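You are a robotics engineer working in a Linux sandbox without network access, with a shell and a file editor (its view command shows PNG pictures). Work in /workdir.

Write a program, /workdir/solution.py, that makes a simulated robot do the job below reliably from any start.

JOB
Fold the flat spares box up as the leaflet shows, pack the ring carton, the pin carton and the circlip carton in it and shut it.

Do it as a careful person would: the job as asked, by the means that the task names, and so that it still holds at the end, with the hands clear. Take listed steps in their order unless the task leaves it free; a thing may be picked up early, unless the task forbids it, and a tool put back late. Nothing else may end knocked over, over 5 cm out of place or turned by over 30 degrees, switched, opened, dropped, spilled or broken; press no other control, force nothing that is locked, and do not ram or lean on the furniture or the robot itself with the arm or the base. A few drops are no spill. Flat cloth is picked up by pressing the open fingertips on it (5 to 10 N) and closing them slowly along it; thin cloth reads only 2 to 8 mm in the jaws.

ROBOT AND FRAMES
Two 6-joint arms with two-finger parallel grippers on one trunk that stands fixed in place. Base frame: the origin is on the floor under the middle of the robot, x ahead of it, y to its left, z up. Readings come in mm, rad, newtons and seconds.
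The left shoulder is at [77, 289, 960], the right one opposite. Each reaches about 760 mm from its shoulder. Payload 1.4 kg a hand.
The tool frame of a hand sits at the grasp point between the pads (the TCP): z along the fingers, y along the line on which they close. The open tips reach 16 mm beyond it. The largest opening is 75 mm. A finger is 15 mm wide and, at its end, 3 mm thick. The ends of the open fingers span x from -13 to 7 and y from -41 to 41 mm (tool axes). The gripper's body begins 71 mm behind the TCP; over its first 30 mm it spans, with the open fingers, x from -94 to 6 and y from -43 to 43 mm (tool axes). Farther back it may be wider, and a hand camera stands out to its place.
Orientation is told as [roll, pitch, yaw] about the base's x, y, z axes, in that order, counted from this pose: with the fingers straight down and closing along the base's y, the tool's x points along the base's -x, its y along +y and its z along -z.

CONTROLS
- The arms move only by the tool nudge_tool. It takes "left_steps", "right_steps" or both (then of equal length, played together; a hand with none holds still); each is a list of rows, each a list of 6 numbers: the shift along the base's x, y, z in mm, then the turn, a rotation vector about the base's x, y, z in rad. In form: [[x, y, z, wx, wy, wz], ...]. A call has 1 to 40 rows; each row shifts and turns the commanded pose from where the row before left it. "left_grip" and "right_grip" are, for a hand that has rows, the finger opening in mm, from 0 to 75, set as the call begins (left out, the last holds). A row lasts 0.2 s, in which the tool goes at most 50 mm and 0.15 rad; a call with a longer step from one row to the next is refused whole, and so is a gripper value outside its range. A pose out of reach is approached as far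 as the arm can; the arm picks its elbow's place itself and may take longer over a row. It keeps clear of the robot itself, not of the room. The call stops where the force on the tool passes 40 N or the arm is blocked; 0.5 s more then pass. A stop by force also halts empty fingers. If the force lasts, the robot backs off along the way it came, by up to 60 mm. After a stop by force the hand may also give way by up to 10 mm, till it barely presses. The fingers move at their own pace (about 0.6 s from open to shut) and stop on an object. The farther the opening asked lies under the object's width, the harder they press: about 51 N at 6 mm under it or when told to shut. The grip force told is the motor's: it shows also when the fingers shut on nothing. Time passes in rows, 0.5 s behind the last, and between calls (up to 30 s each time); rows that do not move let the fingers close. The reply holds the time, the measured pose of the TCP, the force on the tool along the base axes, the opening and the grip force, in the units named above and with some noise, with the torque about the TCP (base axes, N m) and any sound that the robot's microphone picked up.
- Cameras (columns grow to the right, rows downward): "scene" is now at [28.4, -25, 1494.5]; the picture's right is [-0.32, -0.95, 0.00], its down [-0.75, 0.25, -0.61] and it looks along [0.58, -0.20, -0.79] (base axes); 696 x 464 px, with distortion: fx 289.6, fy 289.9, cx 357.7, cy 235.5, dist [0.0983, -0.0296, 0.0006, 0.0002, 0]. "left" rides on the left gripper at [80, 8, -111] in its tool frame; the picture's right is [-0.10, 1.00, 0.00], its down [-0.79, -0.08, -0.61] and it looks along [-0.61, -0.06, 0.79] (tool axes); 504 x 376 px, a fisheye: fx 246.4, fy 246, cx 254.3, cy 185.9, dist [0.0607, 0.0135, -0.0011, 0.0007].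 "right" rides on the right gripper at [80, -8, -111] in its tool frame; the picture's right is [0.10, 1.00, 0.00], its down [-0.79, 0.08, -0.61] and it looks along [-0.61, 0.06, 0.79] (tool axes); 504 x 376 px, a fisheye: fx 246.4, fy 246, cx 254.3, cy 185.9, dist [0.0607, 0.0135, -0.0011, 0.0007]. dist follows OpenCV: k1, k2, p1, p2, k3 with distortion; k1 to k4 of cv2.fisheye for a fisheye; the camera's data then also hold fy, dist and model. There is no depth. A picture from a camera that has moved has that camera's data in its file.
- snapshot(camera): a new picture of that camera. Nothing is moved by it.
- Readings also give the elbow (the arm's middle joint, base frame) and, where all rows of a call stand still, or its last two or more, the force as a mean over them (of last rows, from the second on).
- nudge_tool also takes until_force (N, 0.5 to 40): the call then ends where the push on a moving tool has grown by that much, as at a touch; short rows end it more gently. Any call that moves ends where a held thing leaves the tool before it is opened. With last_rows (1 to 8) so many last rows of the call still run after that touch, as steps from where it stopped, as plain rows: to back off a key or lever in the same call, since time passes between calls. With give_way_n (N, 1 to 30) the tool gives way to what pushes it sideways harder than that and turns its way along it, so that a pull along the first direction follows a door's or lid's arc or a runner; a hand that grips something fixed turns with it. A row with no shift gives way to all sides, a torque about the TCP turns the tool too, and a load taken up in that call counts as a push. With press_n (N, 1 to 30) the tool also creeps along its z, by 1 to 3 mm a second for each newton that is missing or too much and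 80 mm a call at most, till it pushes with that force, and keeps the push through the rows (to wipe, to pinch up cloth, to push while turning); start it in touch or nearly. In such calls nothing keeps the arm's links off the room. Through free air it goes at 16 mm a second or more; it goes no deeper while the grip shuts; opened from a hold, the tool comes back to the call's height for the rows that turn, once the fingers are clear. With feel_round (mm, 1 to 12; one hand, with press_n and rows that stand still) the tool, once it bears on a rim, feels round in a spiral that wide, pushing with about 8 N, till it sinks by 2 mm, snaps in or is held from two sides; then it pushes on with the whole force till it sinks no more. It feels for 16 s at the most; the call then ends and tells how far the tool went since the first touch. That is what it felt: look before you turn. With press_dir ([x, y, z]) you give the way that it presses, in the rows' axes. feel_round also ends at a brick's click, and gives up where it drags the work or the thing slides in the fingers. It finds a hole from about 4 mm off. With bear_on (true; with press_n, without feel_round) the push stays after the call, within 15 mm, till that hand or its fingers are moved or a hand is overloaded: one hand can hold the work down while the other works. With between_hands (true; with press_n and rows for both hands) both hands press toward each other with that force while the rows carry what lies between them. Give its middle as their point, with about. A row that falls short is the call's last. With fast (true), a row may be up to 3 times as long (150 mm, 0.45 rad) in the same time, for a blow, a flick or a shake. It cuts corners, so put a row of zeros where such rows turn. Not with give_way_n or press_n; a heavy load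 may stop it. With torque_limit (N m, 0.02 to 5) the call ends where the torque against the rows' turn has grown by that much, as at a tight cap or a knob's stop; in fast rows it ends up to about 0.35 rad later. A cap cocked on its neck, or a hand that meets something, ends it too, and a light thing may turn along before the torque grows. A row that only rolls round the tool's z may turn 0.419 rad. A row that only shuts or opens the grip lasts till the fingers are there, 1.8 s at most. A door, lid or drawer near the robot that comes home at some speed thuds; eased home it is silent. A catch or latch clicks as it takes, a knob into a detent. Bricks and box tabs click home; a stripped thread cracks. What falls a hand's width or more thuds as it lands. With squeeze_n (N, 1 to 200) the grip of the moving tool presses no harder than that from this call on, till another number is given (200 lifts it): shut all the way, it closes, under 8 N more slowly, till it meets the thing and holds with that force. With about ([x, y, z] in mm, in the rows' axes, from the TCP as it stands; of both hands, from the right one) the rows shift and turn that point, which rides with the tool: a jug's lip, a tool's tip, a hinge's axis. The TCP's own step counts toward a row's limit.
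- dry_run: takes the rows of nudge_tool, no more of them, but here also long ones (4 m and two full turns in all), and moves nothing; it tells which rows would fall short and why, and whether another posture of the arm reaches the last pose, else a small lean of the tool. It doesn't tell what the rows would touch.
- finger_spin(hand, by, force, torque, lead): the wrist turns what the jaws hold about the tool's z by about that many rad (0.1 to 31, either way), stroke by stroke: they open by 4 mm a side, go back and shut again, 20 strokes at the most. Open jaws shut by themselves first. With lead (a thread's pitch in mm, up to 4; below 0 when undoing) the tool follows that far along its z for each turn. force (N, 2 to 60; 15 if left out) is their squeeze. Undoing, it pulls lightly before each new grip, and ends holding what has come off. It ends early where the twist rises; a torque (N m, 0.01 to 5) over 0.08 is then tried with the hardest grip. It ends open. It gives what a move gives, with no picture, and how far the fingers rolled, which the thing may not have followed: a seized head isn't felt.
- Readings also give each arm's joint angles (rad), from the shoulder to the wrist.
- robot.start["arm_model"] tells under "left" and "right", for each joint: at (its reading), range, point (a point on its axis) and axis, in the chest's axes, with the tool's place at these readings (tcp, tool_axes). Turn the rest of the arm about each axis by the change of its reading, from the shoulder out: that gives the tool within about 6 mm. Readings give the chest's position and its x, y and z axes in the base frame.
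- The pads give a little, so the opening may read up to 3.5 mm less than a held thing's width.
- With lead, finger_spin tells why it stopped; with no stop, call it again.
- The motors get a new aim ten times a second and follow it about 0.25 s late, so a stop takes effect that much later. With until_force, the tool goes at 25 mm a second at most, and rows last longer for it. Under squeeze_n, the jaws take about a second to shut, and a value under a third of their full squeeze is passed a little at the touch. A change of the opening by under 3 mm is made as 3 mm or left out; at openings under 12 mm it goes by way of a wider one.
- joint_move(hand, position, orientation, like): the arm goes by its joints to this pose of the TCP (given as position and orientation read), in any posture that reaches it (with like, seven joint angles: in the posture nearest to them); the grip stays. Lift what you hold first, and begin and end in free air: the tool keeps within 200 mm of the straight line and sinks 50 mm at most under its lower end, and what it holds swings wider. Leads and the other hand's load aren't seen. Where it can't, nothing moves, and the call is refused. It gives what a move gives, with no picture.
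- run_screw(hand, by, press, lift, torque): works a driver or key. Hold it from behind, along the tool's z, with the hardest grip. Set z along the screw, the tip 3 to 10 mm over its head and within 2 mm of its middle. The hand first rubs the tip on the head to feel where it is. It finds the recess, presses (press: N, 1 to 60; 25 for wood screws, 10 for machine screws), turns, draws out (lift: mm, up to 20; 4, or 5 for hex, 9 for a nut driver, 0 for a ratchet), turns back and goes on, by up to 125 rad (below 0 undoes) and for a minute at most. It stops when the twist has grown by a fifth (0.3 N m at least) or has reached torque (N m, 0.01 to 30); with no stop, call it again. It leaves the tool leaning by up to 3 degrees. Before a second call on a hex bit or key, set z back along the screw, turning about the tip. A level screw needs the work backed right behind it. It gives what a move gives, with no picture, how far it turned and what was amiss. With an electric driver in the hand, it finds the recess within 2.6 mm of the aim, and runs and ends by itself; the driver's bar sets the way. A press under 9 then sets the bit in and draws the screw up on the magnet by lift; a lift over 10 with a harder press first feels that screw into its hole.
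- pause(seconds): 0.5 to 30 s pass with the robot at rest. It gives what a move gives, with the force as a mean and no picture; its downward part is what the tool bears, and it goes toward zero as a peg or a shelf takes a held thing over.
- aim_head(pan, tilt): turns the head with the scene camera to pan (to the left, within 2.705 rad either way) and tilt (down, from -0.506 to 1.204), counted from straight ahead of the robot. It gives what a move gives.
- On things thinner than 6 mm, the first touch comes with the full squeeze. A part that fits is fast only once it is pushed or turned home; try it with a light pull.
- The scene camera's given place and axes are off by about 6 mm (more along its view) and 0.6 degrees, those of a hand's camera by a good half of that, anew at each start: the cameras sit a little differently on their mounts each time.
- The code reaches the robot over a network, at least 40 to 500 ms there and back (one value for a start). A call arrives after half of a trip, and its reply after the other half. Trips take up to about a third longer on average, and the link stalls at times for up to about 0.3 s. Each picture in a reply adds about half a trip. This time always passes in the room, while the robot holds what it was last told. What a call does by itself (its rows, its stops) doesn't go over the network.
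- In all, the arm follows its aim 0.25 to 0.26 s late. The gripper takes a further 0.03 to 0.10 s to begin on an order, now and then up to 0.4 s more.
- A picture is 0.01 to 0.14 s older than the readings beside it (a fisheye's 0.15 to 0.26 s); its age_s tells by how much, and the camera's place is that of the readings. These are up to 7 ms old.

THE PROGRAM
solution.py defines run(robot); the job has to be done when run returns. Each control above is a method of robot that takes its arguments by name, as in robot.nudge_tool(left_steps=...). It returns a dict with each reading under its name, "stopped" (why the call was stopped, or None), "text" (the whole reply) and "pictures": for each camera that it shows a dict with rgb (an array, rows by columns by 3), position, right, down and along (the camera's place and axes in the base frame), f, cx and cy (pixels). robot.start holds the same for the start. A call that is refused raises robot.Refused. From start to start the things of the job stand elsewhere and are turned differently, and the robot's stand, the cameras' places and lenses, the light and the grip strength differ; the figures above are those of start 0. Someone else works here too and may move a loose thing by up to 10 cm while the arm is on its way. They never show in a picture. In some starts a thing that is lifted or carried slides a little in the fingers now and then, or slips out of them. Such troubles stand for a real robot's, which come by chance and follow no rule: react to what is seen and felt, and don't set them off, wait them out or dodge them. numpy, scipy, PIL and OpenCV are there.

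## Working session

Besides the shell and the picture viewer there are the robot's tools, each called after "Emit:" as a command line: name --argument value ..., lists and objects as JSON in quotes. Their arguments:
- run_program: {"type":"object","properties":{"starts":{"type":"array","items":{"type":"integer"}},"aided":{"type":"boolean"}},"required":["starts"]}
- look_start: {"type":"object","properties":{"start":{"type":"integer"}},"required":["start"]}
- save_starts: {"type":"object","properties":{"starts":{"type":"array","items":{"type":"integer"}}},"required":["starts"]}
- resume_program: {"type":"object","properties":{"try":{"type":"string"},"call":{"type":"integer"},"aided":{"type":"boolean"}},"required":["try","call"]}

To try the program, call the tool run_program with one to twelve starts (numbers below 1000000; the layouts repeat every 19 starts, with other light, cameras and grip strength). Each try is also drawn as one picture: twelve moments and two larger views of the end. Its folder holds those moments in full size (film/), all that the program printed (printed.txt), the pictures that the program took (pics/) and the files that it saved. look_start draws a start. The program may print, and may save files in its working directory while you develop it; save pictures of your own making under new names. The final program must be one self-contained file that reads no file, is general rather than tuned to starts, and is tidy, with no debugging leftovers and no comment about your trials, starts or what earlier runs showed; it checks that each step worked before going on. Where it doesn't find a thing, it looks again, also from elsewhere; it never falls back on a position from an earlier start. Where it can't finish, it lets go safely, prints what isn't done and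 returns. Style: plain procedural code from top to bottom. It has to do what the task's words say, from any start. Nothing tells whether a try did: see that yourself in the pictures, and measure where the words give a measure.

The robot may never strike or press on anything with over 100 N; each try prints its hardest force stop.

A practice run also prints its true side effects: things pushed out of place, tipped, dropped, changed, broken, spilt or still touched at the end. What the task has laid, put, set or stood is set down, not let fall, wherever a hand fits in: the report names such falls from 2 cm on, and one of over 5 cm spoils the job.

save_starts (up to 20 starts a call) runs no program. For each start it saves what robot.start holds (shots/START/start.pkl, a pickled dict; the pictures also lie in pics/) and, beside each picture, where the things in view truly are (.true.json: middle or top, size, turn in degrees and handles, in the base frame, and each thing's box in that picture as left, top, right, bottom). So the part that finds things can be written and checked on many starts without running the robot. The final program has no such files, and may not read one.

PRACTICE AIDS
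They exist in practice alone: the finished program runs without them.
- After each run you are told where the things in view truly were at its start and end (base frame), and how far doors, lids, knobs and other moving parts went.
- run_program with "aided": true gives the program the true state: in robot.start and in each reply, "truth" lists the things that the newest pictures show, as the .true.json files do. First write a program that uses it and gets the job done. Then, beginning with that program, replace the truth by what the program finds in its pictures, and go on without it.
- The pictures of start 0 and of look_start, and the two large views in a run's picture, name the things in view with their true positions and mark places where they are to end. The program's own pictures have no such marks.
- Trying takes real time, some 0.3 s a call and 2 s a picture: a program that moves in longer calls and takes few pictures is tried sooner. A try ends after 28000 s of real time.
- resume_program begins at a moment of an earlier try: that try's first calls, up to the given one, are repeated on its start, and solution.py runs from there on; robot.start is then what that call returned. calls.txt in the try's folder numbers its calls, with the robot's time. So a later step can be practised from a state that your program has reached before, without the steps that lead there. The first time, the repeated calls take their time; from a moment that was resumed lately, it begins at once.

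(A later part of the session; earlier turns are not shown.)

```bash
cd /workdir && cat src/f_clear.py src/h_hold.py src/n_shut.py
```

```text
# ---------------------------------------------------------------- keeping clear

FINGER_BALLS = np.array([[x, y, z, r] for xs, y, z, r in (
    ((-4, 3), 1.4, 13, 3), ((-8.5, -2.5, 3.5), 1.9, 7, 3.5), ((-13.5, -5.5, 3), 3, 0, 4.5),
    ((-20.5, -9, 2.5), 4.2, -9, 5.5), ((-28, -13, 2), 5.8, -20, 7), ((-39.5, -19.5, 0.5), 8.3, -34, 9.5),
    ((-63, -42, -21, -1.5), 12, -51, 13)) for x in xs])
BODY_BALLS = np.array([[x, y, -79, 18] for x in (-78, -52, -26, -1) for y in (-31, 0, 31)]
                      + [[-44, 0, z, 36] for z in (-115, -150, -180)]
                      + [[88, 0, -122, 32], [50, 0, -120, 13], [22, 0, -120, 16]])
# Rows: the joint at which a link begins, a share of its length, the radius, and a shift along the wrist's axis.
LINK_BALLS = np.array([[3, 1, 32, 85], [3, 1, 33, 45], [3, 0.5, 42, 0], [3, 0, 45, 0], [2, 0.85, 42, 0],
                       [2, 0.65, 45, 0], [2, 0.45, 50, 0], [2, 0.22, 60, 0], [2, 0, 68, 0], [1, 0.7, 48, 0],
                       [1, 0.45, 48, 0]])
RADII = np.concatenate([FINGER_BALLS[:, 3], FINGER_BALLS[:, 3], BODY_BALLS[:, 3], LINK_BALLS[:, 2]])
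FINGER_SIDE = np.repeat([1, -1, 0], [len(FINGER_BALLS)] * 2 + [len(BODY_BALLS) + len(LINK_BALLS)])
NEAR_TIP = np.concatenate([FINGER_BALLS[:, 2] > -12] * 2 + [np.zeros(len(BODY_BALLS) + len(LINK_BALLS), bool)])
CAMERA_BALL = 2 * len(FINGER_BALLS) + len(BODY_BALLS) - 3
COARSE = ~NEAR_TIP | (RADII == 4.5)
SHELF_POSE, SHELF_HALF = (np.array([0.0, 0.0, 852.0]), np.eye(3)), np.array([168.0, 425.0, 28.0])
WIDE, PINCH_OPENING = 75.0, 38.0


def arm_balls(hand, q, position, rot, opening):
    """Middles of the balls that cover a hand at these poses, and its arm."""
    fingers = [FINGER_BALLS[:, :3] * [1, side, 1] for side in (1, -1)]
    spread = (rot[..., 1] * np.asarray(opening)[..., None] / 2)[..., None, :] * FINGER_SIDE[:-len(LINK_BALLS), None]
    points, axes = chain(hand, q)[2:]
    first, share = LINK_BALLS[:, 0].astype(int), LINK_BALLS[:, 1:2]
    links = points[..., first, :] * (1 - share) + points[..., first + 1, :] * share + axes[..., 4:5, :] * LINK_BALLS[:, 3:]
    return np.concatenate([position[..., None, :] + spread + turned(rot, np.vstack(fingers + [BODY_BALLS[:, :3]])), links], -2)


def present_balls(job, hand):
    arm = job.arms[hand]
    return arm_balls(hand, arm.q, *tool_pose(job, hand), arm.opening)


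def shelf_gaps(balls):
    gaps = block_gaps(SHELF_POSE, SHELF_HALF, balls) - RADII - 6
    gaps[..., -2:] = np.inf
    return gaps


def room_gaps(job, balls):
    """Each ball's distance from the table, the robot's shelf, the leaflet and the loose cartons."""
    gaps = np.minimum(shelf_gaps(balls) + RADII, thing_gaps(job, balls))
    own_arm = np.linalg.norm(balls[..., -6:, :] - balls[..., CAMERA_BALL, None, :], axis=-1) - RADII[-6:]
    gaps[..., CAMERA_BALL] = np.minimum(gaps[..., CAMERA_BALL], own_arm.min(-1, initial=999))
    return np.minimum(gaps, np.where(NEAR_TIP, np.inf, balls[..., 2] - job.x[2] - HALF_CARD)) - RADII


def card_gaps(poses, balls, touched=(), touching=NEAR_TIP):
    """Each ball's distance from the raised panels. Balls marked in touching may meet the touched ones;
    a name with ~ before it is left out altogether."""
    gaps = np.full(balls.shape[:-1], 99.0)
    heights = balls[..., 2] - RADII
    for panel, pose in zip(PANELS, poses):
        top = (panel.corners @ pose[1][2, :2]).max() + pose[0][2]
        if top > poses[0][0][2] + 2 and "~" + panel.name not in touched:
            near = (heights < top + 25) & ~(touching & (panel.name in touched))
            gaps[near] = np.minimum(gaps[near], panel_distance(panel, pose, balls[near]))
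    return np.where(gaps < 99, gaps - RADII, gaps)


def arms_gap(balls, others):
    """Least distance of each set of balls from the sets of the other arm."""
    a = balls[..., COARSE, :].astype(np.float32)
    b = others[..., COARSE, :].reshape(-1, 3).astype(np.float32)
    squares = (a * a).sum(-1)[..., None] + (b * b).sum(-1) - 2 * a @ b.T
    gaps = np.sqrt(np.maximum(squares, 0)) - np.resize(RADII[COARSE], len(b)).astype(np.float32)
    return (gaps.min(-1) - RADII[COARSE]).min(-1)


def crowding(gap, least, ample):
    """A cost that is 0 for an ample gap, 1 for the least that will do, and soon far more below it."""
    short = np.maximum(ample - gap, 0) / (ample - least)
    return short ** 2 + 30 * np.maximum(short - 1, 0)


def aimed_balls(hand, q, forces, opening):
    """The balls where the motors aim while they push, which the robot keeps clear of itself, and the joints' room."""
    aims = q + push_offset(hand, q, forces)
    return arm_balls(hand, aims, *chain(hand, aims)[:2], opening), np.minimum(aims - JOINT_LOW, JOINT_HIGH - aims).min(-1)


def path_costs(job, hand, positions, rots, opening, stages, forces, touched=(), touching=NEAR_TIP):
    """Rates candidate paths (first axis). stages has the panels' poses at each step (second axis)."""
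    q, room = motor_joints(job, hand, positions, rots)
    costs = crowding(room.min(1), 0.06, 0.35) + 40 * (np.abs(np.diff(q, axis=1)) > 1.2).any((1, 2))
    keep = np.flatnonzero(costs < 6)
    balls = arm_balls(hand, q[keep], positions[keep], rots[keep], opening)
    gaps = room_gaps(job, balls)
    for k, poses in enumerate(stages):
        gaps[:, k] = np.minimum(gaps[:, k], card_gaps(poses, balls[:, k], touched, touching))
    costs = costs[keep] + crowding((gaps / np.where(FINGER_SIDE != 0, 1.0, 2.0)).min((1, 2), initial=99), 3, 10)
    keep, balls, costs = keep[costs < 8], balls[costs < 8], costs[costs < 8]
    aimed, room = aimed_balls(hand, q[keep], np.broadcast_to(forces, q.shape[:2] + np.shape(forces)[-1:])[keep], opening)
    costs += crowding(room.min(1), 0.03, 0.12) + crowding(shelf_gaps(aimed).min((1, 2), initial=99), 6, 22)
    costs += crowding(MOST_LEAD - lead_size(aimed[..., 0, :] - balls[..., 0, :]).max(1, initial=0), -8, 20)
    costs += job.variety * job.random.random(len(costs))
    return SimpleNamespace(keep=keep, costs=costs, balls=balls, aimed=aimed)


def hand_gaps(job, hand, q, opening, poses):
    """The balls of a free hand at these joint positions, and its clearance at each."""
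    position, rot = true_chain(job, hand, q, 0.0)[:2]
    balls = arm_balls(hand, q, position, rot, opening)
    gaps = np.minimum(room_gaps(job, balls), card_gaps(poses, balls)).min(1)
    gaps = np.minimum(gaps, (balls[:, NEAR_TIP, 2].min(1) - table_height(job) - 6))
    if job.arms[hand].load is not None:
        load = position[:, None] + turned(rot, job.arms[hand].load)
        apart = [panel_distance(panel, pose, load) for panel, pose in zip(PANELS, poses)]
        gaps = np.minimum(gaps, np.min(apart + [thing_gaps(job, load), load[..., 2] - table_height(job)], (0, 2)))
    other = job.arms[OTHER[hand]]
    aimed = aimed_balls(OTHER[hand], other.aim, np.zeros(3), other.opening)[0]
    return balls, np.minimum(gaps, arms_gap(balls, np.array([present_balls(job, OTHER[hand]), aimed])) - 12)


def random_step(job, hand, q):
    """Joint positions near q, more often higher up and nearer to where the hand parks."""
    random = job.random
    position, rot = true_chain(job, hand, q, 0.0)[:2]
    home = motor_joints(job, hand, *park_pose(hand))[0]
    way = (EZ * random.uniform(0.2, 1) + unit((ARM_BASE[hand] - position) * [1, 1, 0]) * random.uniform(0, 0.7)
           + random.normal(0, 0.35, 3) * [1, 1, 0])
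    step, room = motor_joints(job, hand, position + random.uniform(20, 110) * way, rot)
    if room < 0.03 or random.random() < 0.3:
        step = q + (home - q) * random.uniform(0, 0.5, 6) + random.normal(0, 0.08, 6) - [0, 0.1, 0, 0, 0, 0]
    return np.clip(step, JOINT_LOW + [0.05, 0.05, 0.45, 0.05, 0.05, 0.05], JOINT_HIGH - 0.05)


def find_route(job, hand, goal, opening):
    """Joint positions through which the hand gets clear of everything to the joints goal."""
    start, poses = job.arms[hand].q, present_panels(job)
    ends, end_gaps = hand_gaps(job, hand, np.array([start, goal]), opening, poses)

    def clear(a, b, slack):
        balls, gaps = hand_gaps(job, hand, np.linspace(a, b, int(np.abs(b - a).max() / 0.04) + 2), opening, poses)
        need = np.linalg.norm(balls[:, None] - ends, axis=-1).max(-1) * 0.2 + np.minimum(end_gaps, 15) - 3
        return (gaps >= np.minimum(need.min(1), 18) - slack).all()

    trees, route = ([[start]], [[goal]]), [start, goal]
    for attempt in range(1200):
        slack = attempt / 100
        if attempt == 0 and clear(start, goal, slack):
            break
        tree, other = trees[attempt % 2], trees[1 - attempt % 2]
        branch = tree[job.random.integers(len(tree))]
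        step = random_step(job, hand, branch[-1])
        if clear(branch[-1], step, slack):
            tree.append(branch + [step])
            meeting = other[job.random.integers(len(other) // 2, len(other))]
            if clear(step, meeting[-1], slack):
                route = (tree[-1] + meeting[::-1])[::1 - 2 * (attempt % 2)]
                break
    else:
        raise Failed(f"no clear way was found for the {hand} hand")
    short = [0]
    while short[-1] < len(route) - 1:
        short.append(next((k for k in range(len(route) - 1, short[-1] + 1, -1)
                           if clear(route[short[-1]], route[k], slack)), short[-1] + 1))
    return [route[k] for k in short]


def travel(job, hand, pose, grip=None, speed=1.0):
    """Takes a free hand to a pose by a clear route."""
    goal, room = motor_joints(job, hand, *pose)
    if room < -0.03:
        raise Failed(f"the {hand} hand cannot reach where it is needed")
    opening = job.arms[hand].opening
    route = find_route(job, hand, goal, opening if grip is None else max(grip, opening))
    fine = np.concatenate([np.linspace(a, b, 30) for a, b in zip(route, route[1:])])
    tips = chain(hand, fine)[0]
    length = np.r_[0, np.cumsum(np.maximum(np.abs(np.diff(fine, axis=0)).max(1) / 0.1,
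                                           np.linalg.norm(np.diff(tips, axis=0), axis=1) / 34) + 1e-6)] / speed
    share = np.sin(np.linspace(0, 1.25, int(length[-1] * 1.2) + 3)[1:]) / np.sin(1.25)
    q = np.stack([np.interp(share * length[-1], length, fine[:, j]) for j in range(6)], 1)
    if follow(job, {hand: true_chain(job, hand, q, 0.0)[:2]}, {hand: grip}, free=True):
        raise Failed(f"the {hand} hand met something on its way")


def stand_off(job, hand, distance=30.0):
    """Lets go, and draws a hand back from what it touches."""
    arm = job.arms[hand]
    position, rot = tool_pose(job, hand)
    ways = [EZ - 0.6 * rot[:, 2], EZ + unit((ARM_BASE[hand] - position) * [1, 1, 0]), -rot[:, 2]]
    if arm.gripping:
        send(job, {hand: arm.q[None]}, rest=1)
        open_jaws(job, hand, min(max(PINCH_OPENING, arm.opening + 12), WIDE))
        ways, distance = ways[-1:] + ways, max(distance, 45)
    arm.holds = None
    for way in ways:
        goal = (position + distance * unit(way), rot)
        if motor_joints(job, hand, *goal)[1] > 0:
            follow(job, {hand: line(tool_pose(job, hand), goal, 12)}, free=True)
            return


def park(job, hand):
    if job.arms[hand].holds is not None:
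        stand_off(job, hand)
    if np.linalg.norm(tool_pose(job, hand)[0] - park_pose(hand)[0]) > 40:
        travel(job, hand, park_pose(hand))


# ---------------------------------------------------------------- holding the box down

HOLD_FORCE = 16.0
HOLD_SPOTS = {"floor": grid_points([-64, -32, 0, 32, 64], [-40, -20, 0, 20, 40], [HALF_CARD]),
              "front": grid_points([-50, -25, 0, 25, 50], [-68], [24]),
              "rim": grid_points([-50, -25, 0, 25, 50], [-69], [49.6])}
NO_PLAN = SimpleNamespace(total=14.0)


def claw_points(opening, sides=(1, -1)):
    """Points along the edges of the fingers' ends."""
    z = np.r_[np.arange(16, 6, -0.5), np.arange(6, -26, -1.5)]
    back, front, thick = (np.interp(-z, -FINGER[:, 0], FINGER[:, k]) for k in (1, 2, 3))
    edges = [np.stack([x, y, z], 1) for x in (back, front) for y in (0 * thick, thick)]
    edges += [np.array([[x, y, 16] for x in np.linspace(-5, 6, 12) for y in (0, 1.25, 2.5)])]
    return np.vstack([(np.vstack(edges) + [0, opening / 2, 0]) * [1, side, 1] for side in sides])


def lowest_point(rot, opening=0.0):
    """The tool's point that is lowest at each of these rotations."""
    points = claw_points(opening)
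    points = points[points[:, 2] == 16]
    return points[turned(rot, points)[..., 2].argmin(-1)]


def hold_choices(job, hand, support, stages):
    """Ways in which the hand could press on the floor, or pinch the front wall, while the box goes through stages."""
    spots = HOLD_SPOTS[support]
    point = in_box(job, spots)
    if support == "floor":
        toward = bearing(hand, point.mean(0))
        twist, lean, sideways = grid_points([-1.5, -1, -0.5, 0, 0.5, 1, 1.5], [0, 0.2, 0.4, 0.55, 0.7, 0.85],
                                            [-0.5, -0.25, 0, 0.25, 0.5]).T
        rots = hand_rotation(toward + twist, np.hypot(lean, sideways), toward + np.arctan2(sideways, lean))
        square = tool_choices(box_heading(job, EY), [-24, -12, 0, 12, 24], np.arange(-36, 37, 12), [90, 270])
        rots, twist = np.concatenate([rots, square]), np.r_[twist, np.ones(len(square))]
        opening, force, touched, awkward = 0, HOLD_FORCE, (), 0.03 * twist ** 2
    elif support == "rim":
        rots = tool_choices(box_heading(job, EY), [14, 22, 30, 38], np.arange(-36, 37, 12), [90, 270])
        opening, force, touched, awkward = 0, HOLD_FORCE, FRONT_PANELS, 0
    else:
        rots = tool_choices(box_heading(job, EY), [0], np.arange(-40, 41, 10), [90, 270])
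        opening, force, touched, awkward = PINCH_OPENING, HOLD_FORCE / 2, FRONT_PANELS, 0
    positions = point[:, None] - np.einsum("nij,nj->ni", rots, lowest_point(rots))
    spot, pick = np.divmod(np.arange(len(spots) * len(rots)), len(rots))
    rated = path_costs(job, hand, positions.reshape(-1, 1, 3), rots[pick][:, None], opening, [], -force * EZ)
    spot, pick = spot[rated.keep], pick[rated.keep]
    choices = SimpleNamespace(spots=spots[spot], rots=rots[pick], balls=rated.balls[:, 0], aimed=rated.aimed[:, 0],
                              costs=rated.costs + 0.4 + (1 + rots[:, 2, 2] + awkward)[pick])
    arm = job.arms[hand]
    if arm.holds is not None and np.linalg.norm(spots - arm.holds, axis=1).min() < 1:
        present = dict(spots=arm.holds, rots=np.zeros((3, 3)), balls=present_balls(job, hand), costs=job.variety,
                       aimed=aimed_balls(hand, arm.aim, np.zeros(3), 0)[0])
        for key, value in present.items():
            setattr(choices, key, np.concatenate([getattr(choices, key), [value]]))
    gaps = card_gaps(stages[0], choices.balls, touched, FINGER_SIDE != 0)
    for poses in stages[1:]:
        still = ["~" + p.name for p, a, b in zip(PANELS, poses, stages[0]) if np.allclose(a[1], b[1])]
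        gaps = np.minimum(gaps, card_gaps(poses, choices.balls, [*touched, *still], FINGER_SIDE != 0))
    choices.costs += crowding((gaps / np.where(FINGER_SIDE != 0, 1.0, 1.5)).min(-1, initial=99), 4, 14)
< truncated lines 266-274 >
...RCE * spots[:, None] - forces[:, 2:] * points + forces * points[:, 2:]) / down[:, None]
    twists = np.cross(points - spots[:, None], forces)[..., 2] / down
    return (crowding(-outside(PANELS[0], centres).max(1), 5, 45)
            + 0.5 * (np.abs(twists).max(1) / 20) ** 2)


def best_few(rated, count):
    """Indices into rated of its cheapest candidates whose hands lie well apart."""
    costs, picks = rated.costs.copy(), []
    body = rated.balls[:, rated.balls.shape[1] // 2, [CAMERA_BALL, CAMERA_BALL - 1]].reshape(len(costs), 6)
    while len(picks) < count and len(costs) and costs.min() < 10:
        picks.append(costs.argmin())
        costs[np.linalg.norm(body - body[picks[-1]], axis=1) < 75] = np.inf
    return picks


def retry_cost(job, hand, at, rot):
    """What it costs to go about a move as in the attempts that failed."""
    return sum(0.4 * np.array_equal(failed.at, at) + 0.4 * (np.linalg.norm(turn_between(failed.rot, rot)) < 0.3)
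               for failed in job.tried if failed.hand == hand)


def pair_up(job, options, support, stages):
    """Picks the best of the working hand's options that leaves the other hand a way to hold the support down."""
    choices, best = {}, NO_PLAN
    for option in options:
        option.cost += retry_cost(job, option.hand, option.at, option.rot)
    for option in sorted(options, key=lambda o: o.cost):
        if option.cost >= best.total:
            break
        helper = OTHER[option.hand]
        if helper not in choices:
            choices[helper] = hold_choices(job, helper, support, stages)
        holds = choices[helper]
        if len(holds.costs) == 0:
            continue
        costs = holds.costs + (support == "floor") * hold_strain(job, holds.spots, option.points, option.forces)
        for few in np.array_split(np.argsort(costs)[:720], 12):
            few = few[option.cost + costs[few] < best.total]
            if len(few) == 0:
                break
            totals = option.cost + costs[few] + crowding(arms_gap(holds.balls[few], option.balls), 20, 50)
            few, totals = few[totals < best.total], totals[totals < best.total]
            totals += crowding(arms_gap(holds.aimed[few], option.aimed), 14, 30)
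            if len(few) and totals.min() < best.total:
                pick, best = few[totals.argmin()], option
                best.total, best.support, best.spot, best.hold_rot = totals.min(), support, holds.spots[pick], holds.rots[pick]
    return best


def press_down(job, hand, spot, rot):
    """Holds the box down with the shut fingers of one hand."""
    tip = lowest_point(rot)
    if job.arms[hand].holds is not None:
        stand_off(job, hand)
    travel(job, hand, at_tip(in_box(job, spot) + 22 * EZ, rot, tip), 0)
    if spot[2] > HALF_CARD:
        glance(job, hand)
        settle(job, hand, at_tip(in_box(job, spot) + 16 * EZ, rot, tip), tip)
    path = line(tool_pose(job, hand), at_tip(in_box(job, spot), rot, tip), tip=tip, rows=4)
    path = joined(path, *[(path[0][-1:], path[1][-1:])] * 7)
    job.arms[hand].holds = spot
    rising = [0, 0, 0, 0.03, 0.08, 0.15, 0.3, 0.5, 0.7, 0.87, 1]
    if follow(job, {hand: path}, pushes={hand: np.outer(rising, -HOLD_FORCE * EZ)}):
        raise Failed(f"the {hand} hand could not hold the box down")


def pinch_wall(job, hand, spot, rot):
    """Takes a standing wall between the jaws."""
    tip = lowest_point(rot) * [1, 0, 1]
    if job.arms[hand].holds is not None:
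        stand_off(job, hand)
    pose = at_tip(in_box(job, spot), rot, tip)
    travel(job, hand, (pose[0] - rot[:, 2] * 45 / -rot[2, 2], rot), PINCH_OPENING)
    glance(job, hand)
    slide(job, hand, at_tip(in_box(job, spot), rot, tip), 12)
    job.arms[hand].holds = spot
    thinnest, thickest = (5, 14) if job.locked else (0.7, 6)
    if not thinnest < shut_jaws(job, hand, 32) < thickest:
        raise Failed(f"the {hand} hand missed a wall of the box")


def make_room(job, hand, pose):
    """Parks the other hand if it is in the way of this pose."""
    balls = arm_balls(hand, motor_joints(job, hand, *pose)[0], *pose, 0)
    if arms_gap(balls, present_balls(job, OTHER[hand])) < 45:
        park(job, OTHER[hand])


def take_hold(job, plan):
    """Puts the helping hand where the plan wants it, if it is not there yet."""
    helper = OTHER[plan.hand]
    if job.arms[plan.hand].holds is not None:
        stand_off(job, plan.hand)
    if not plan.hold_rot.any():
        return
    make_room(job, helper, at_tip(in_box(job, plan.spot), plan.hold_rot))
    if plan.support == "front":
        pinch_wall(job, helper, plan.spot, plan.hold_rot)
        through(job, helper, [tool_pose(job, helper)[0] - EZ] * 4, plan.hold_rot, np.zeros(3),
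                np.outer([0.1, 0.2, 0.35, 0.5], -HOLD_FORCE * EZ))
    else:
        press_down(job, helper, plan.spot, plan.hold_rot)
    job.arms[helper].hold_aim = job.arms[helper].aim.copy()


# ---------------------------------------------------------------- shutting the lid

TUCK_LID = 64 * DEG  # the lid's angle at which the flap is pushed over the front wall


def lid_track(job, u, bases, count, every=1):
    """Tool poses (candidate, stage) in which the open hand's front finger brings the lid up and over till it is ajar."""
    back, lid = fold(job, "back") / DEG, fold(job, "lid") / DEG
    # Rows: back wall, lid and the hand's pitch in degrees, the finger's depth past the lid's edge, and its push.
    rows = np.array([(back, lid, -45, 22, 0.8), (88, max(24, lid), -36, 55, 1.5), (90, max(52, lid + 3), -34, 64, 1.5)])
    table = between(rows, np.interp(np.linspace(*rows[[0, 2], :2].sum(1), count), rows[:, :2].sum(1), range(3)))
    stages = [folded(job, dict(back=row[0] * DEG, lid=row[1] * DEG)) for row in table]
    box = box_pose(job.x)[1]
    turns = table[:, 2:3] * DEG * box[:, 0]
    rots = turn(turns) @ bases[:, None]
    points = claw_points(WIDE, [-np.sign(bases[0, :, 1] @ box[:, 1])])[::every]
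    lids = [poses[INDEX["lid"]] for poses in stages]
    positions = [touch_positions(rots[:, k], points, place(lid, [u, 252.6, 0]), lid[1][:, 1], lid[1][:, 2], table[k, 3])[0]
                 for k, lid in enumerate(lids)]
    normals = np.array([lid[1][:, 2] for lid in lids])
    return SimpleNamespace(stages=stages, points=np.stack(positions, 1), rots=rots, turns=turns, normals=normals,
                           forces=table[:, 4:] * normals, steering=0.08)


def lid_stop(job, position, rot, angle):
    """The tool's position, in line with position, at which its rear finger stands just behind the back wall
    and its front finger holds the lid down to angle."""
    box = box_pose(job.x)
    claws = turned(box[1].T @ rot, claw_points(WIDE))
    front = claws[:, 1] < np.median(claws[:, 1])
    v = WALL_V + 5 - claws[~front, 1].min()
    out = np.array([0, np.cos(angle), np.sin(angle)])
    height = (HALF_CARD - ((claws[front] + [0, v - WALL_V, -WALL_H]) @ out).min()) / out[2]
    return place(box, [local(box, position)[0], v, height])


def tuck_track(job, u):
    """The track on which a fingertip pushes the flap upright."""
    back, lid, flap = (fold(job, name) for name in ("back", "lid", "flap"))
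    stages = [folded(job, dict(flap=angle)) for angle in np.linspace(flap, 1.5 * np.pi - back - lid, 12)]
    inward = box_pose(job.x)[1][:, 1]
    points = np.array([place(poses[INDEX["flap"]], [u, 292, -HALF_CARD]) for poses in stages]) - 8 * EZ
    return SimpleNamespace(points=np.vstack([points, points[-1] + 6 * inward]), normals=np.tile(inward, (13, 1)),
                           forces=np.outer([*np.linspace(1, 3.5, 12), 4], inward), steering=0.08)


def tuck_choices(job, hand):
    inward = box_pose(job.x)[1][:, 1]
    rots = tool_choices(heading_of(inward), [15], np.arange(-36, 37, 12), [90, 270])
    tips = TIP + 2.5 * np.sign(rots[:, :, 1] @ inward)[:, None] * EY
    us = np.repeat([-20, 0, 20], len(rots))
    rots, tips = np.tile(rots, (3, 1, 1)), np.tile(tips, (3, 1))
    points = in_box(job, us[:, None, None] * EX + [[0, -100, 76], [0, -56, 62]])
    stages = [folded(job, dict(back=np.pi / 2, lid=TUCK_LID, flap=flap * DEG)) for flap in (57, 115)]
    rated = path_costs(job, hand, points - np.einsum("nij,nj->ni", rots, tips)[:, None], np.repeat(rots[:, None], 2, 1),
                       0, stages, 4 * inward, ("flap", "lid", *FRONT_PANELS), FINGER_SIDE != 0)
    rated.rots, rated.tips, rated.us = rots[rated.keep], tips[rated.keep], us[rated.keep]
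    rated.costs += 1 + rated.rots[:, 2, 2] + 0.005 * np.abs(rated.us)
    return rated


def plan_shut(job, move):
    tucks, options = {hand: tuck_choices(job, hand) for hand in HANDS}, []
    touched = ["lid", "flap", "back", "back ear-", "back ear+"]
    for u, twist in grid_points([-30, 0, 30], [90, 270], [0])[:, :2]:
        bases = tool_choices(box_heading(job, -EY), [0], np.arange(-30, 31, 10), [twist])
        track = lid_track(job, u, bases, 7, 3)
        start = track.points[:, :1] - 35 * track.rots[:, :1, :, 2] - 8 * track.normals[0]
        stops = [[lid_stop(job, position, rot, angle) for angle in (TUCK_LID, np.pi / 2)]
                 for position, rot in zip(track.points[:, -1], track.rots[:, -1])]
        positions, rots = np.concatenate([start, track.points, stops], 1), track.rots[:, [0, *range(7), 6, 6]]
        forces = np.vstack([np.zeros(3), track.forces, -2 * EZ, -6 * EZ])
        for hand in HANDS:
            rated = path_costs(job, hand, positions, rots, WIDE, track.stages[:1] + track.stages, forces, touched,
                               FINGER_SIDE != 0)
            rated.costs += 3 * (1 + bases[rated.keep, 2, 2]) + 0.003 * abs(u)
            tuck = tucks[OTHER[hand]]
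            for i in best_few(rated, 6) if len(tuck.keep) else ():
                costs = (tuck.costs + crowding(arms_gap(tuck.balls, rated.balls[i, -2:]).min(1), 16, 40)
                         + crowding(arms_gap(tuck.aimed, rated.aimed[i, -2:]).min(1), 14, 30))
                k = costs.argmin()
                pusher = SimpleNamespace(hand=OTHER[hand], rot=tuck.rots[k], tip=tuck.tips[k], at=tuck.us[k])
                options.append(SimpleNamespace(hand=hand, cost=rated.costs[i] + costs[k], balls=rated.balls[i, :-2],
                                               aimed=rated.aimed[i, :-2], rot=bases[rated.keep[i]], tip=np.zeros(3), at=u,
                                               points=track.points[0], forces=track.forces, pusher=pusher))
    return pair_up(job, options, "rim", track.stages)


def bring_lid_over(job, plan):
    hand = plan.hand
    track = lid_track(job, plan.at, plan.rot[None], 20)
    rot = track.rots[0, 0]
    travel(job, hand, (track.points[0, 0] - 35 * rot[:, 2] - 8 * track.normals[0], rot), WIDE)
    glance(job, hand)
    track = lid_track(job, plan.at, plan.rot[None], 20)
    track.points = track.points[0]
    slide(job, hand, (track.points[0] - 6 * track.normals[0], track.rots[0, 0]), 8)
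    expect(job, "back", 70 * DEG, 15 * DEG)
    expect(job, "lid", 40 * DEG, 15 * DEG)
    if push_along(job, plan, track, 30, 1, 25)[0] < 17:
        raise Failed("the lid did not come over")
    plan.rot = track.rots[0, -1]
    expect(job, "back", 88 * DEG, 2 * DEG)
    expect(job, "lid", 52 * DEG, 5 * DEG)


def lower_lid(job, plan, angle, force):
    here = tool_pose(job, plan.hand)[0]
    goal = lid_stop(job, here, plan.rot, angle)
    if here[2] > goal[2] + 1:
        down = np.tile(-EZ, (4, 1))
        points = np.linspace([*goal[:2], here[2]], goal, 4)
        push_along(job, plan, SimpleNamespace(points=points, normals=down, forces=force * down, steering=0.05), 12, 4, 15)
    expect(job, "lid", angle, 4 * DEG)


def draw_back(job, hand, offsets):
    """Takes a hand off the box through offsets in the box frame."""
    position, rot = tool_pose(job, hand)
    job.arms[hand].holds = None
    through(job, hand, position + np.array(offsets) @ box_pose(job.x)[1].T, rot, np.zeros(3), free=True)


def tuck_flap(job, plan):
    """While one hand holds the lid ajar, the other pushes the flap upright and keeps it so till it is in the box."""
    pusher, holder = plan.pusher, job.arms[plan.hand]
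    draw_back(job, pusher.hand, [(0, 0, 0), (0, -2, 3), (0, -14, 8), (0, -28, 16), (0, -40, 24)])
    travel(job, pusher.hand, at_tip(in_box(job, [pusher.at, -100, 76]), pusher.rot, pusher.tip))
    lower_lid(job, plan, TUCK_LID, 1.6)
    glance(job, pusher.hand)
    track = tuck_track(job, pusher.at)
    slide(job, pusher.hand, at_tip(track.points[0] - 5 * track.normals[0], pusher.rot, pusher.tip), 8, tip=pusher.tip)
    holder.holds, holder.hold_aim = np.zeros(3), holder.aim.copy()
    pusher.force = push_along(job, pusher, track, 9, 1.5, 12)[1]
    holder.holds = None
    reach = box_tip(job, pusher)[1]
    if reach < -60:
        raise Failed("the flap did not go over the front wall")
    for angle, back in ((70, 2.5), (75, 4.25), (80, 5.5)):
        lean_on(job, pusher, [pusher.at, reach - back, 56], [0, 3.5, 0], 2)
        lower_lid(job, plan, angle * DEG, 4)
    draw_back(job, pusher.hand, [(0, -1, 0), (0, -5, 3), (0, -14, 10), (0, -25, 25)])


def shut_lid(job, move, plan):
    take_hold(job, plan)
    bring_lid_over(job, plan)
    tuck_flap(job, plan)
    lower_lid(job, plan, 92 * DEG, 5)
    wait(job, 3)
    draw_back(job, plan.hand, [(0, min(up, 10), up) for up in (1, 3, 5, 8, 11, 14, 18, 22, 35, 50)])
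    for name, angle in (("back", 88), ("lid", 93), ("flap", 86)):
        expect(job, name, angle * DEG, 20 * DEG)
    loosen(job, 6)
    glance(job, plan.pusher.hand)


def shut_box(job):
    move = SimpleNamespace(planner=plan_shut, player=shut_lid, liked=FLAT_STANDS + WING_STANDS, fair=3.5, panel="flap")
    for attempt in range(4):
        try_move(job, move, attempt)
        if fold(job, "back") + fold(job, "lid") > 172 * DEG:
            return
    raise Failed("the lid does not stay shut")


# ---------------------------------------------------------------- the job

STEPS = [("finding the flat box", survey),
         ("standing the side walls up", raise_sides),
         ("folding the ears in", fold_ears),
         ("raising the front wall", raise_front),
         ("rolling the inner wall over till its tabs click", lock_front),
         ("squaring the back ears", square_back_ears),
         ("raising the back wall", raise_back),
         ("folding the lid's wings and flap", fold_wings),
         ("packing the cartons", pack_cartons),
         ("shutting the lid", shut_box)]


def run(robot):
    job = new_job(robot)
    for k, (_, step) in enumerate(STEPS):
        try:
            step(job)
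        except (Failed, robot.Refused) as trouble:
            print(f"Stopped, as {trouble}. Not done: {'; '.join(what for what, _ in STEPS[k:])}.")
            break
    else:
        print("The box is folded, packed and shut.")
    try:
        let_go(job)
    except (Failed, robot.Refused) as trouble:
        print(f"The hands are not both clear, as {trouble}.")
```

```bash
cd /workdir && cat dev/common.py dev/trace.py src/z_dev.py p build.py; ls runs | tail -12
```

```text
def tipbox(job,h,T=TIP): return local(box_pose(job.x),tip_place(job,h,T))
def tr(name): return DEV.truth.get(TRUE_NAMES[SHORT.index(name)],{}).get('now',np.nan)
def tb():
    b=DEV.truth.get('flat spares box'); return b['centre']+[b['yaw'],b['tilt']] if b else [0]*5
def cheat(job):
    for n,k in zip(TRUE_NAMES,PANELS[1:]):
        t=DEV.truth.get(n,{}).get('now')
        if t is not None: expect(job,k.name,t*DEG,1*DEG)
def trs(job=None):
    s=''
    for i,k in enumerate(SHORT):
        t=tr(k); e=job.x[FOLDS][i]/DEG if job else t
        if abs(t-DEV.shown.get(k,0))>2.5 or abs(t-e)>6: s+=' %s %.0f'%(k,t)+('/%.0f'%e if abs(t-e)>2.5 else '')+('MISS' if abs(t-e)>12 else ''); DEV.shown[k]=t
    return s+(' TILT %.0f'%tb()[4] if tb()[4]>1 else '')
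DEV.shown={}; DEV.cheat=True; DEV.extra=True; DEV.verbose=False
def snap(job,*names):
    for n in names: take_picture(job,n)
def note(job,hand,tag=''):
    b=tb(); print('%4d %s %s box %.0f %.0f y%.0f (%+.0f %+.0f %+.0f)'%(DEV.calls,hand[0],tag,b[0],b[1],b[3],job.x[0]-b[0],job.x[1]-b[1],wrap(job.x[5]-b[3]*DEG)/DEG)+trs(job))
_glance=glance; _look_again=look_again; _read=read_creases; _fit_share=fit_share
def fit_share(views):
    DEV.share=' '.join('%d/%d'%(v.fit.shown,v.fit.sought) for v in views); return _fit_share(views)
def glance(job,hand):
    try: _glance(job,hand)
    finally: note(job,hand,DEV.share)
def look_again(job):
    try: _look_again(job)
    finally: note(job,'A',DEV.share)
_find_plan=find_plan
def find_plan(job,move):
    t=time.process_time(); name=move.planner.__name__[5:]+' '+getattr(move,'panel',getattr(move,'name',''))
    try: p=_find_plan(job,move)
    finally: t=time.process_time()-t
    B=box_pose(job.x)[1]
    print('%4d >> %s: %s %.1f/%.1f at %s z %s hold %s %s var %.1f %.0fs'%(DEV.calls,name,p.hand[0],getattr(p,'cost',0),p.total,np.round(getattr(p,'at',getattr(p,'slot',0))),(B.T@p.rot[:,2]*100).round(),getattr(p,'spot',[0,0])[:2],(B.T@getattr(p,'hold_rot',B)[:,2]*100).round(),job.variety,t))
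    return p
_slide_box=slide_box
def slide_box(job,piece):
    print('%4d >> slide %s at %s from %s to %s'%(DEV.calls,piece.hand[0],piece.spot,(piece.route[0]/[1,1,DEG]).round(),(piece.route[-1]/[1,1,DEG]).round())); _slide_box(job,piece)
_try_move=try_move
def try_move(job,move,attempt):
    ckpt(job,'%d'%DEV.calls,DEV.step,True); _try_move(job,move,attempt)
def _failed(self,*a):
    Exception.__init__(self,*a); print('%4d !! %s'%(DEV.calls,a[0]),trs())
Failed.__init__=_failed
_lean_on=lean_on
def lean_on(job,plan,point,force,rows=5):
    _lean_on(job,plan,point,force,rows)
    if DEV.verbose: print('       lean',np.array(point,float),force,'at',box_tip(job,plan),trs())
_push_along=push_along
def push_along(job,plan,track,*a):
    r=_push_along(job,plan,track,*a); print('       pushed %.0f%% %.1f N'%(100*r[0]/(len(track.points)-1),np.linalg.norm(r[1])),trs()); return r
DEV_STEPS=[(f.__name__,f) for _,f in STEPS]

def DEVSHOW(job,move,plan,tag):
    arm=job.arms[plan.hand]; way=PANELS[INDEX[move.crease]].way; i,o=pry_tips(job,move,plan.rot,arm.opening); i,o=tipbox(job,plan.hand,i),tipbox(job,plan.hand,o)
    _print('%s%s[w%.1f I%.0f,%.1f O%.0f,%.1f t%.0f]'%('\n      ' if tag=='press' else '',tag,arm.opening,way@i,i[2],way@o,o[2],tr(SHORT[INDEX[move.crease]-1])),end=' ',file=_out,flush=True)
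"""trace.py RUN FIRST LAST HAND: the lowest points of both fingers in the box frame after each call"""
exec(open('/workdir/dev/offline.py').read())
log,V=views_of(sys.argv[1]); a,b,hand=int(sys.argv[2]),int(sys.argv[3]),sys.argv[4]
def state_at(c):
    later=[v for v in V if v.call>c]; return later[0].job if later else V[-1].job
for c,name,kw,r in log:
    if not a<=c<=b or name=='snapshot': continue
    job=state_at(c); B=box_pose(job.x); q=solve_joints(hand,*told_tool(r,hand))[0]
    p,R=true_chain(job,hand,q,0.)[:2]; w=r[hand+'_grip_width']; s=''
    for side in (1,-1):
        pts=local(B,place((p,R),claw_points(w,[side]))); s+=' %s'%pts[pts[:,2].argmin()]
        if w<5: break
    t={SHORT[TRUE_NAMES.index(x['name'][16:])]:round(x['now']) for x in r.get('truth',[]) or [] if x['name'][16:] in TRUE_NAMES and abs(x.get('now',0))>1.5}
    t={k:v for k,v in t.items() if len(sys.argv)<6 or k in sys.argv[5].split(',')}
    print(c,len(kw.get(hand+'_steps',[])),s,'w%.0f'%w,'F',(B[1].T@r[hand+'_wrist_force']).round(),t,'z0 %.1f'%job.x[2],(r['stopped'] or '')[:20])
# ---------------------------------------------------------------- DEV HARNESS
import pickle, copy, base64, time, traceback
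np.set_printoptions(precision=1, suppress=True, linewidth=200)
DEV = SimpleNamespace(calls=0, log=[], truth={}, views=[], moved=True, step='')


_out = open('out.txt', 'w')
_print = print


def print(*a, **k):
    _print(*a, file=_out, flush=True)


class Proxy:
    def __init__(self, robot):
        self._r = robot
        self.start = robot.start
        self.Refused = robot.Refused

    def __getattr__(self, name):
        f = getattr(self._r, name)

        def call(**kw):
            DEV.calls += 1
            r = f(**kw)
            if name == 'snapshot' and DEV.moved:
                DEV.truth = {}
            DEV.moved = name != 'snapshot'
            for t in r.get('truth', []) or []:
                DEV.truth[t['name'].replace('flat spares box ', '')] = t
            DEV.log.append((DEV.calls, name, kw, {k: v for k, v in r.items() if k != 'pictures'}))
            if name != 'snapshot':
                extra = [l for l in r['text'].split('\n') if not l.startswith(('clock', 'left_', 'right_', 'chest', 'head pan', 'left joints', 'right joints', 'stops so far'))]
                if extra:
                    print('   [%d]' % DEV.calls, ' | '.join(extra)[:260])
            return r
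        return call


TRUE_NAMES = ['left side', 'left front ear', 'left back ear', 'right side', 'right front ear', 'right back ear', 'front wall', 'wall top', 'inner wall', 'back wall', 'lid', 'lid flap', 'left lid wing', 'right lid wing']
SHORT = ['s-', 'fe-', 'be-', 's+', 'fe+', 'be+', 'fr', 'rim', 'in', 'bk', 'lid', 'flp', 'w-', 'w+']


def frozen(job):
    return {k: copy.deepcopy(v) for k, v in vars(job).items() if k not in ('robot', 'reply')}


_new_view = new_view


def new_view(job, name, picture):
    ok, buf = cv2.imencode('.png', picture['rgb'])
    DEV.views.append((DEV.calls, name, {k: v for k, v in picture.items() if k != 'rgb'}, buf, frozen(job), dict(DEV.truth)))
    return _new_view(job, name, picture)


def ckpt(job, label, step=None, quiet=False):
    pickle.dump((DEV.calls, frozen(job), step or label), open('ckpt_%s.pkl' % label, 'wb'))
    if not quiet: print('--- %s at call %d, clock %.0f' % (label, DEV.calls, job.reply.get('clock', 0)))


def dev_job(robot):
    robot = Proxy(robot)
    if RESUME is None:
        return new_job(robot), None
    label, blob = RESUME
    DEV.calls, state, step = pickle.loads(base64.b64decode(blob))
    label = label or step
    state.setdefault('tried', [])
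    return SimpleNamespace(robot=robot, reply=robot.start, **state), label


def run(robot):
    job, label = dev_job(robot)
    try:
        for name, step in DEV_STEPS:
            if label is not None and name != label:
                continue
            label = None
            ckpt(job, name)
            DEV.step = name
            step(job)
        ckpt(job, 'end')
        let_go(job)
    except Exception:
        print(''.join(l for l in traceback.format_exc(limit=-4).splitlines(True) if l.startswith('  File') or not l.startswith(' ')))
        ckpt(job, 'fail')
    finally:
        pickle.dump((DEV.log, DEV.views), open('log.pkl', 'wb'))
#!/bin/bash
n=${1:-$(ls /workdir/runs | tail -1 | cut -c1-3)}
for d in /workdir/runs/${n}*; do echo "== $(basename $d)"; grep -v '^$' $d/out.txt | grep -E "${3:-.}" | cut -c1-${2:-230}; done
#!/usr/bin/env python3
"""build.py EXPERIMENT [RUN LABEL]: joins src/*.py and a dev script into solution.py"""
import sys,glob,base64,pickle
parts=[f for f in sorted(glob.glob('/workdir/src/[a-y]_*.py'))]
s=''.join(open(f).read() for f in parts)
if sys.argv[1]!='final':
    res='None'
    if len(sys.argv)>2:
        d=sorted(glob.glob('/workdir/runs/'+(sys.argv[2] if '_' in sys.argv[2] else '%03d_*'%int(sys.argv[2]))))[0]
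        b=open(f'{d}/ckpt_{sys.argv[3]}.pkl','rb').read()
        res=repr((sys.argv[4] if len(sys.argv)>4 else '',base64.b64encode(b).decode())); print('resume',d.split('/')[-1],'call',pickle.loads(b)[0])
    s+='\n\nRESUME = '+res+'\n'+open('/workdir/src/z_dev.py').read()+open('/workdir/dev/common.py').read()+'\n\n'+open(f'/workdir/dev/{sys.argv[1]}.py').read()
open('/workdir/solution.py','w').write(s.rstrip()+'\n')
compile(s,'solution.py','exec')
import os,builtins,dis,types
os.makedirs('/tmp/chk',exist_ok=True); os.chdir('/tmp/chk'); g={'__name__':'x'}; code=compile(s,'solution.py','exec'); exec(code,g)
def names(c):
    for i in dis.get_instructions(c):
        if i.opname=='LOAD_GLOBAL' and i.argval not in g and not hasattr(builtins,i.argval): print('UNDEFINED',i.argval,'in',c.co_name)
    for k in c.co_consts:
        if isinstance(k,types.CodeType): names(k)
names(code)
079_start7
079_start9
081_start12
081_start20
081_start27
081_start29
081_start32
081_start33
081_start36
081_start37
081_start5
081_start9
```

```bash
cd /workdir && for s in 5 32 33; do echo == $s; grep -v '^$' runs/081_start$s/out.txt | sed -n '/--- lock_front/,$p' | cut -c1-200 | head -50; done
```

```text
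== 5
--- lock_front at call 288, clock 643
 288 >> roll inner: r 0.0/1.5 at 0 z [   0.   -0. -100.] hold [-32.  40.] [-10. -30. -95.] var 0.0 1s
 293 r 59/70 box 355 30 y14 (+7 +0 +1)
       pushed 97% 8.2 N  s- 76 fe- 123 s+ 77 fe+ 122 fr 96 rim 54 in 16
   [312] stopped in row 6 (right hand): the held thing left the tool; the commanded pose is now the measured one
 317 !! the inner wall was not caught  fe- 78 fe+ 79 fr 55 in 41
   [320] left hand out of reach, approached as far as the arm can: row 18 (row 18: joint 4 at its end (1 is at the shoulder); short by 6.0 mm and 0.017 rad)
 320 !! the left hand met something on its way 
Traceback (most recent call last):
  File "solution.py", line 2156, in try_move
  File "solution.py", line 2350, in roll_over
<run_path>.Failed: the inner wall was not caught
During handling of the above exception, another exception occurred:
Traceback (most recent call last):
  File "solution.py", line 2158, in try_move
  File "solution.py", line 2147, in let_go
  File "solution.py", line 1332, in park
  File "solution.py", line 1308, in travel
<run_path>.Failed: the left hand met something on its way
--- fail at call 320, clock 712
== 32
--- lock_front at call 324, clock 728
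 324 >> roll inner: r 0.1/1.2 at 0 z [ 26.  -0. -97.] hold [ 0. 40.] [0. 0. 0.] var 0.0 1s
 328 r 33/49 86/97 131/136 box 400 99 y14 (+3 +4 +1) rim 11/5
       pushed 96% 8.0 N  fe- 123 fe+ 124 fr 96 rim 55 in 14
 353 !! the inner wall was not caught  s- 88 fe- 89 s+ 88 fe+ 89 fr 86 rim 75 in 55
 361 A 241/242 box 398 99 y14 (+5 +4 +1) s- 77/82 s+ 78/75 in 42
 361 >> roll inner: r 0.3/1.3 at 0 z [ 26.  -0. -97.] hold [ 0. 40.] [ 20. -53. -82.] var 0.5 1s
 367 r 68/101 41/47 136/139 box 400 97 y14 (+4 +6 +1) fe- 82/91 fe+ 80 fr 55 rim 55
       pushed 87% 6.9 N  s- 90 fe- 130 s+ 90 fe+ 128 fr 92
 387 !! the inner wall was not caught  s- 79 fe- 83 s+ 80 fe+ 81 fr 56 in 51
 395 A 240/243 box 399 98 y14 (+4 +4 +1) in 51/36MISS
 395 >> roll inner: r 0.4/1.7 at 0 z [ 26.  -0. -97.] hold [ 0. 40.] [ 20. -53. -82.] var 1.0 1s
 401 r 64/88 60/65 122/141 box 399 97 y14 (+5 +5 +1) fe- 83/95 rim 53/67MISS in 51/35MISS
       pushed 80% 7.1 N  s- 92 fe- 130 s+ 91 fe+ 125 fr 91
   [416] stopped in row 5 (right hand): the held thing left the tool; the commanded pose is now the measured one
 426 !! the box does not look as it should  s- 82 fe- 83 s+ 82 fe+ 82 fr 56 in 55
 426 r 29/52 36/97 103/111 box 400 96 y14 (+4 +6 +1) s- 82/88 fe- 83/90 s+ 82/88 fe+ 82/90 fr 56/90MISS rim 52/78MISS in 55/101MISS
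   [429] left hand out of reach, approached as far as the arm can: row 23 (row 23: joint 4 at its end (1 is at the shoulder); short by 9.0 mm and 0.017 rad)
 429 !! the left hand met something on its way 
Traceback (most recent call last):
  File "solution.py", line 2355, in roll_over
  File "solution.py", line 2362, in press_tabs
  File "solution.py", line 3096, in glance
  File "solution.py", line 1357, in glance
<run_path>.Failed: the box does not look as it should
During handling of the above exception, another exception occurred:
Traceback (most recent call last):
  File "solution.py", line 2158, in try_move
  File "solution.py", line 2147, in let_go
  File "solution.py", line 1332, in park
  File "solution.py", line 1308, in travel
<run_path>.Failed: the left hand met something on its way
--- fail at call 429, clock 949
== 33
--- lock_front at call 311, clock 707
 311 >> roll inner: r 0.1/1.7 at 12 z [   0.   -0. -100.] hold [ 0. 40.] [-28. -53. -80.] var 0.0 1s
 318 r 32/71 97/109 105/111 box 364 -4 y21 (-1 +2 +1)
       pushed 98% 8.6 N  s- 76 fe- 125 fe+ 125 fr 97 rim 54 in 17
 343 !! the inner wall was not caught  s- 88 fe- 89 s+ 88 fe+ 89 fr 82 rim 72 in 48
 351 A 201/202 box 362 -3 y21 (-1 +3 +1) fe- 78 fr 55 rim 56/59 in 39
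 351 >> roll inner: r 0.1/1.8 at 0 z [-13.  -0. -99.] hold [ 0. 40.] [-28. -53. -80.] var 0.5 1s
 357 r 92/127 77/93 82/84 box 362 -3 y21 (-2 +3 +1) s- 76 s+ 79 fe+ 80/74
       pushed 95% 7.5 N  s- 87 fe- 130 s+ 86 fe+ 122 fr 92
   [370] stopped in row 7 (right hand): the held thing left the tool; the commanded pose is now the measured one
 375 !! the inner wall was not caught  s- 78 fe- 80 s+ 79 fe+ 80 fr 56 in 44
   [378] left hand out of reach, approached as far as the arm can: row 2 (row 2: the arm would meet the other arm; short by 12.0 mm and 0.035 rad)
 378 !! the left hand met something on its way 
Traceback (most recent call last):
  File "solution.py", line 2156, in try_move
  File "solution.py", line 2350, in roll_over
<run_path>.Failed: the inner wall was not caught
During handling of the above exception, another exception occurred:
Traceback (most recent call last):
  File "solution.py", line 2158, in try_move
  File "solution.py", line 2147, in let_go
  File "solution.py", line 1332, in park
  File "solution.py", line 1308, in travel
<run_path>.Failed: the left hand met something on its way
--- fail at call 378, clock 850
```

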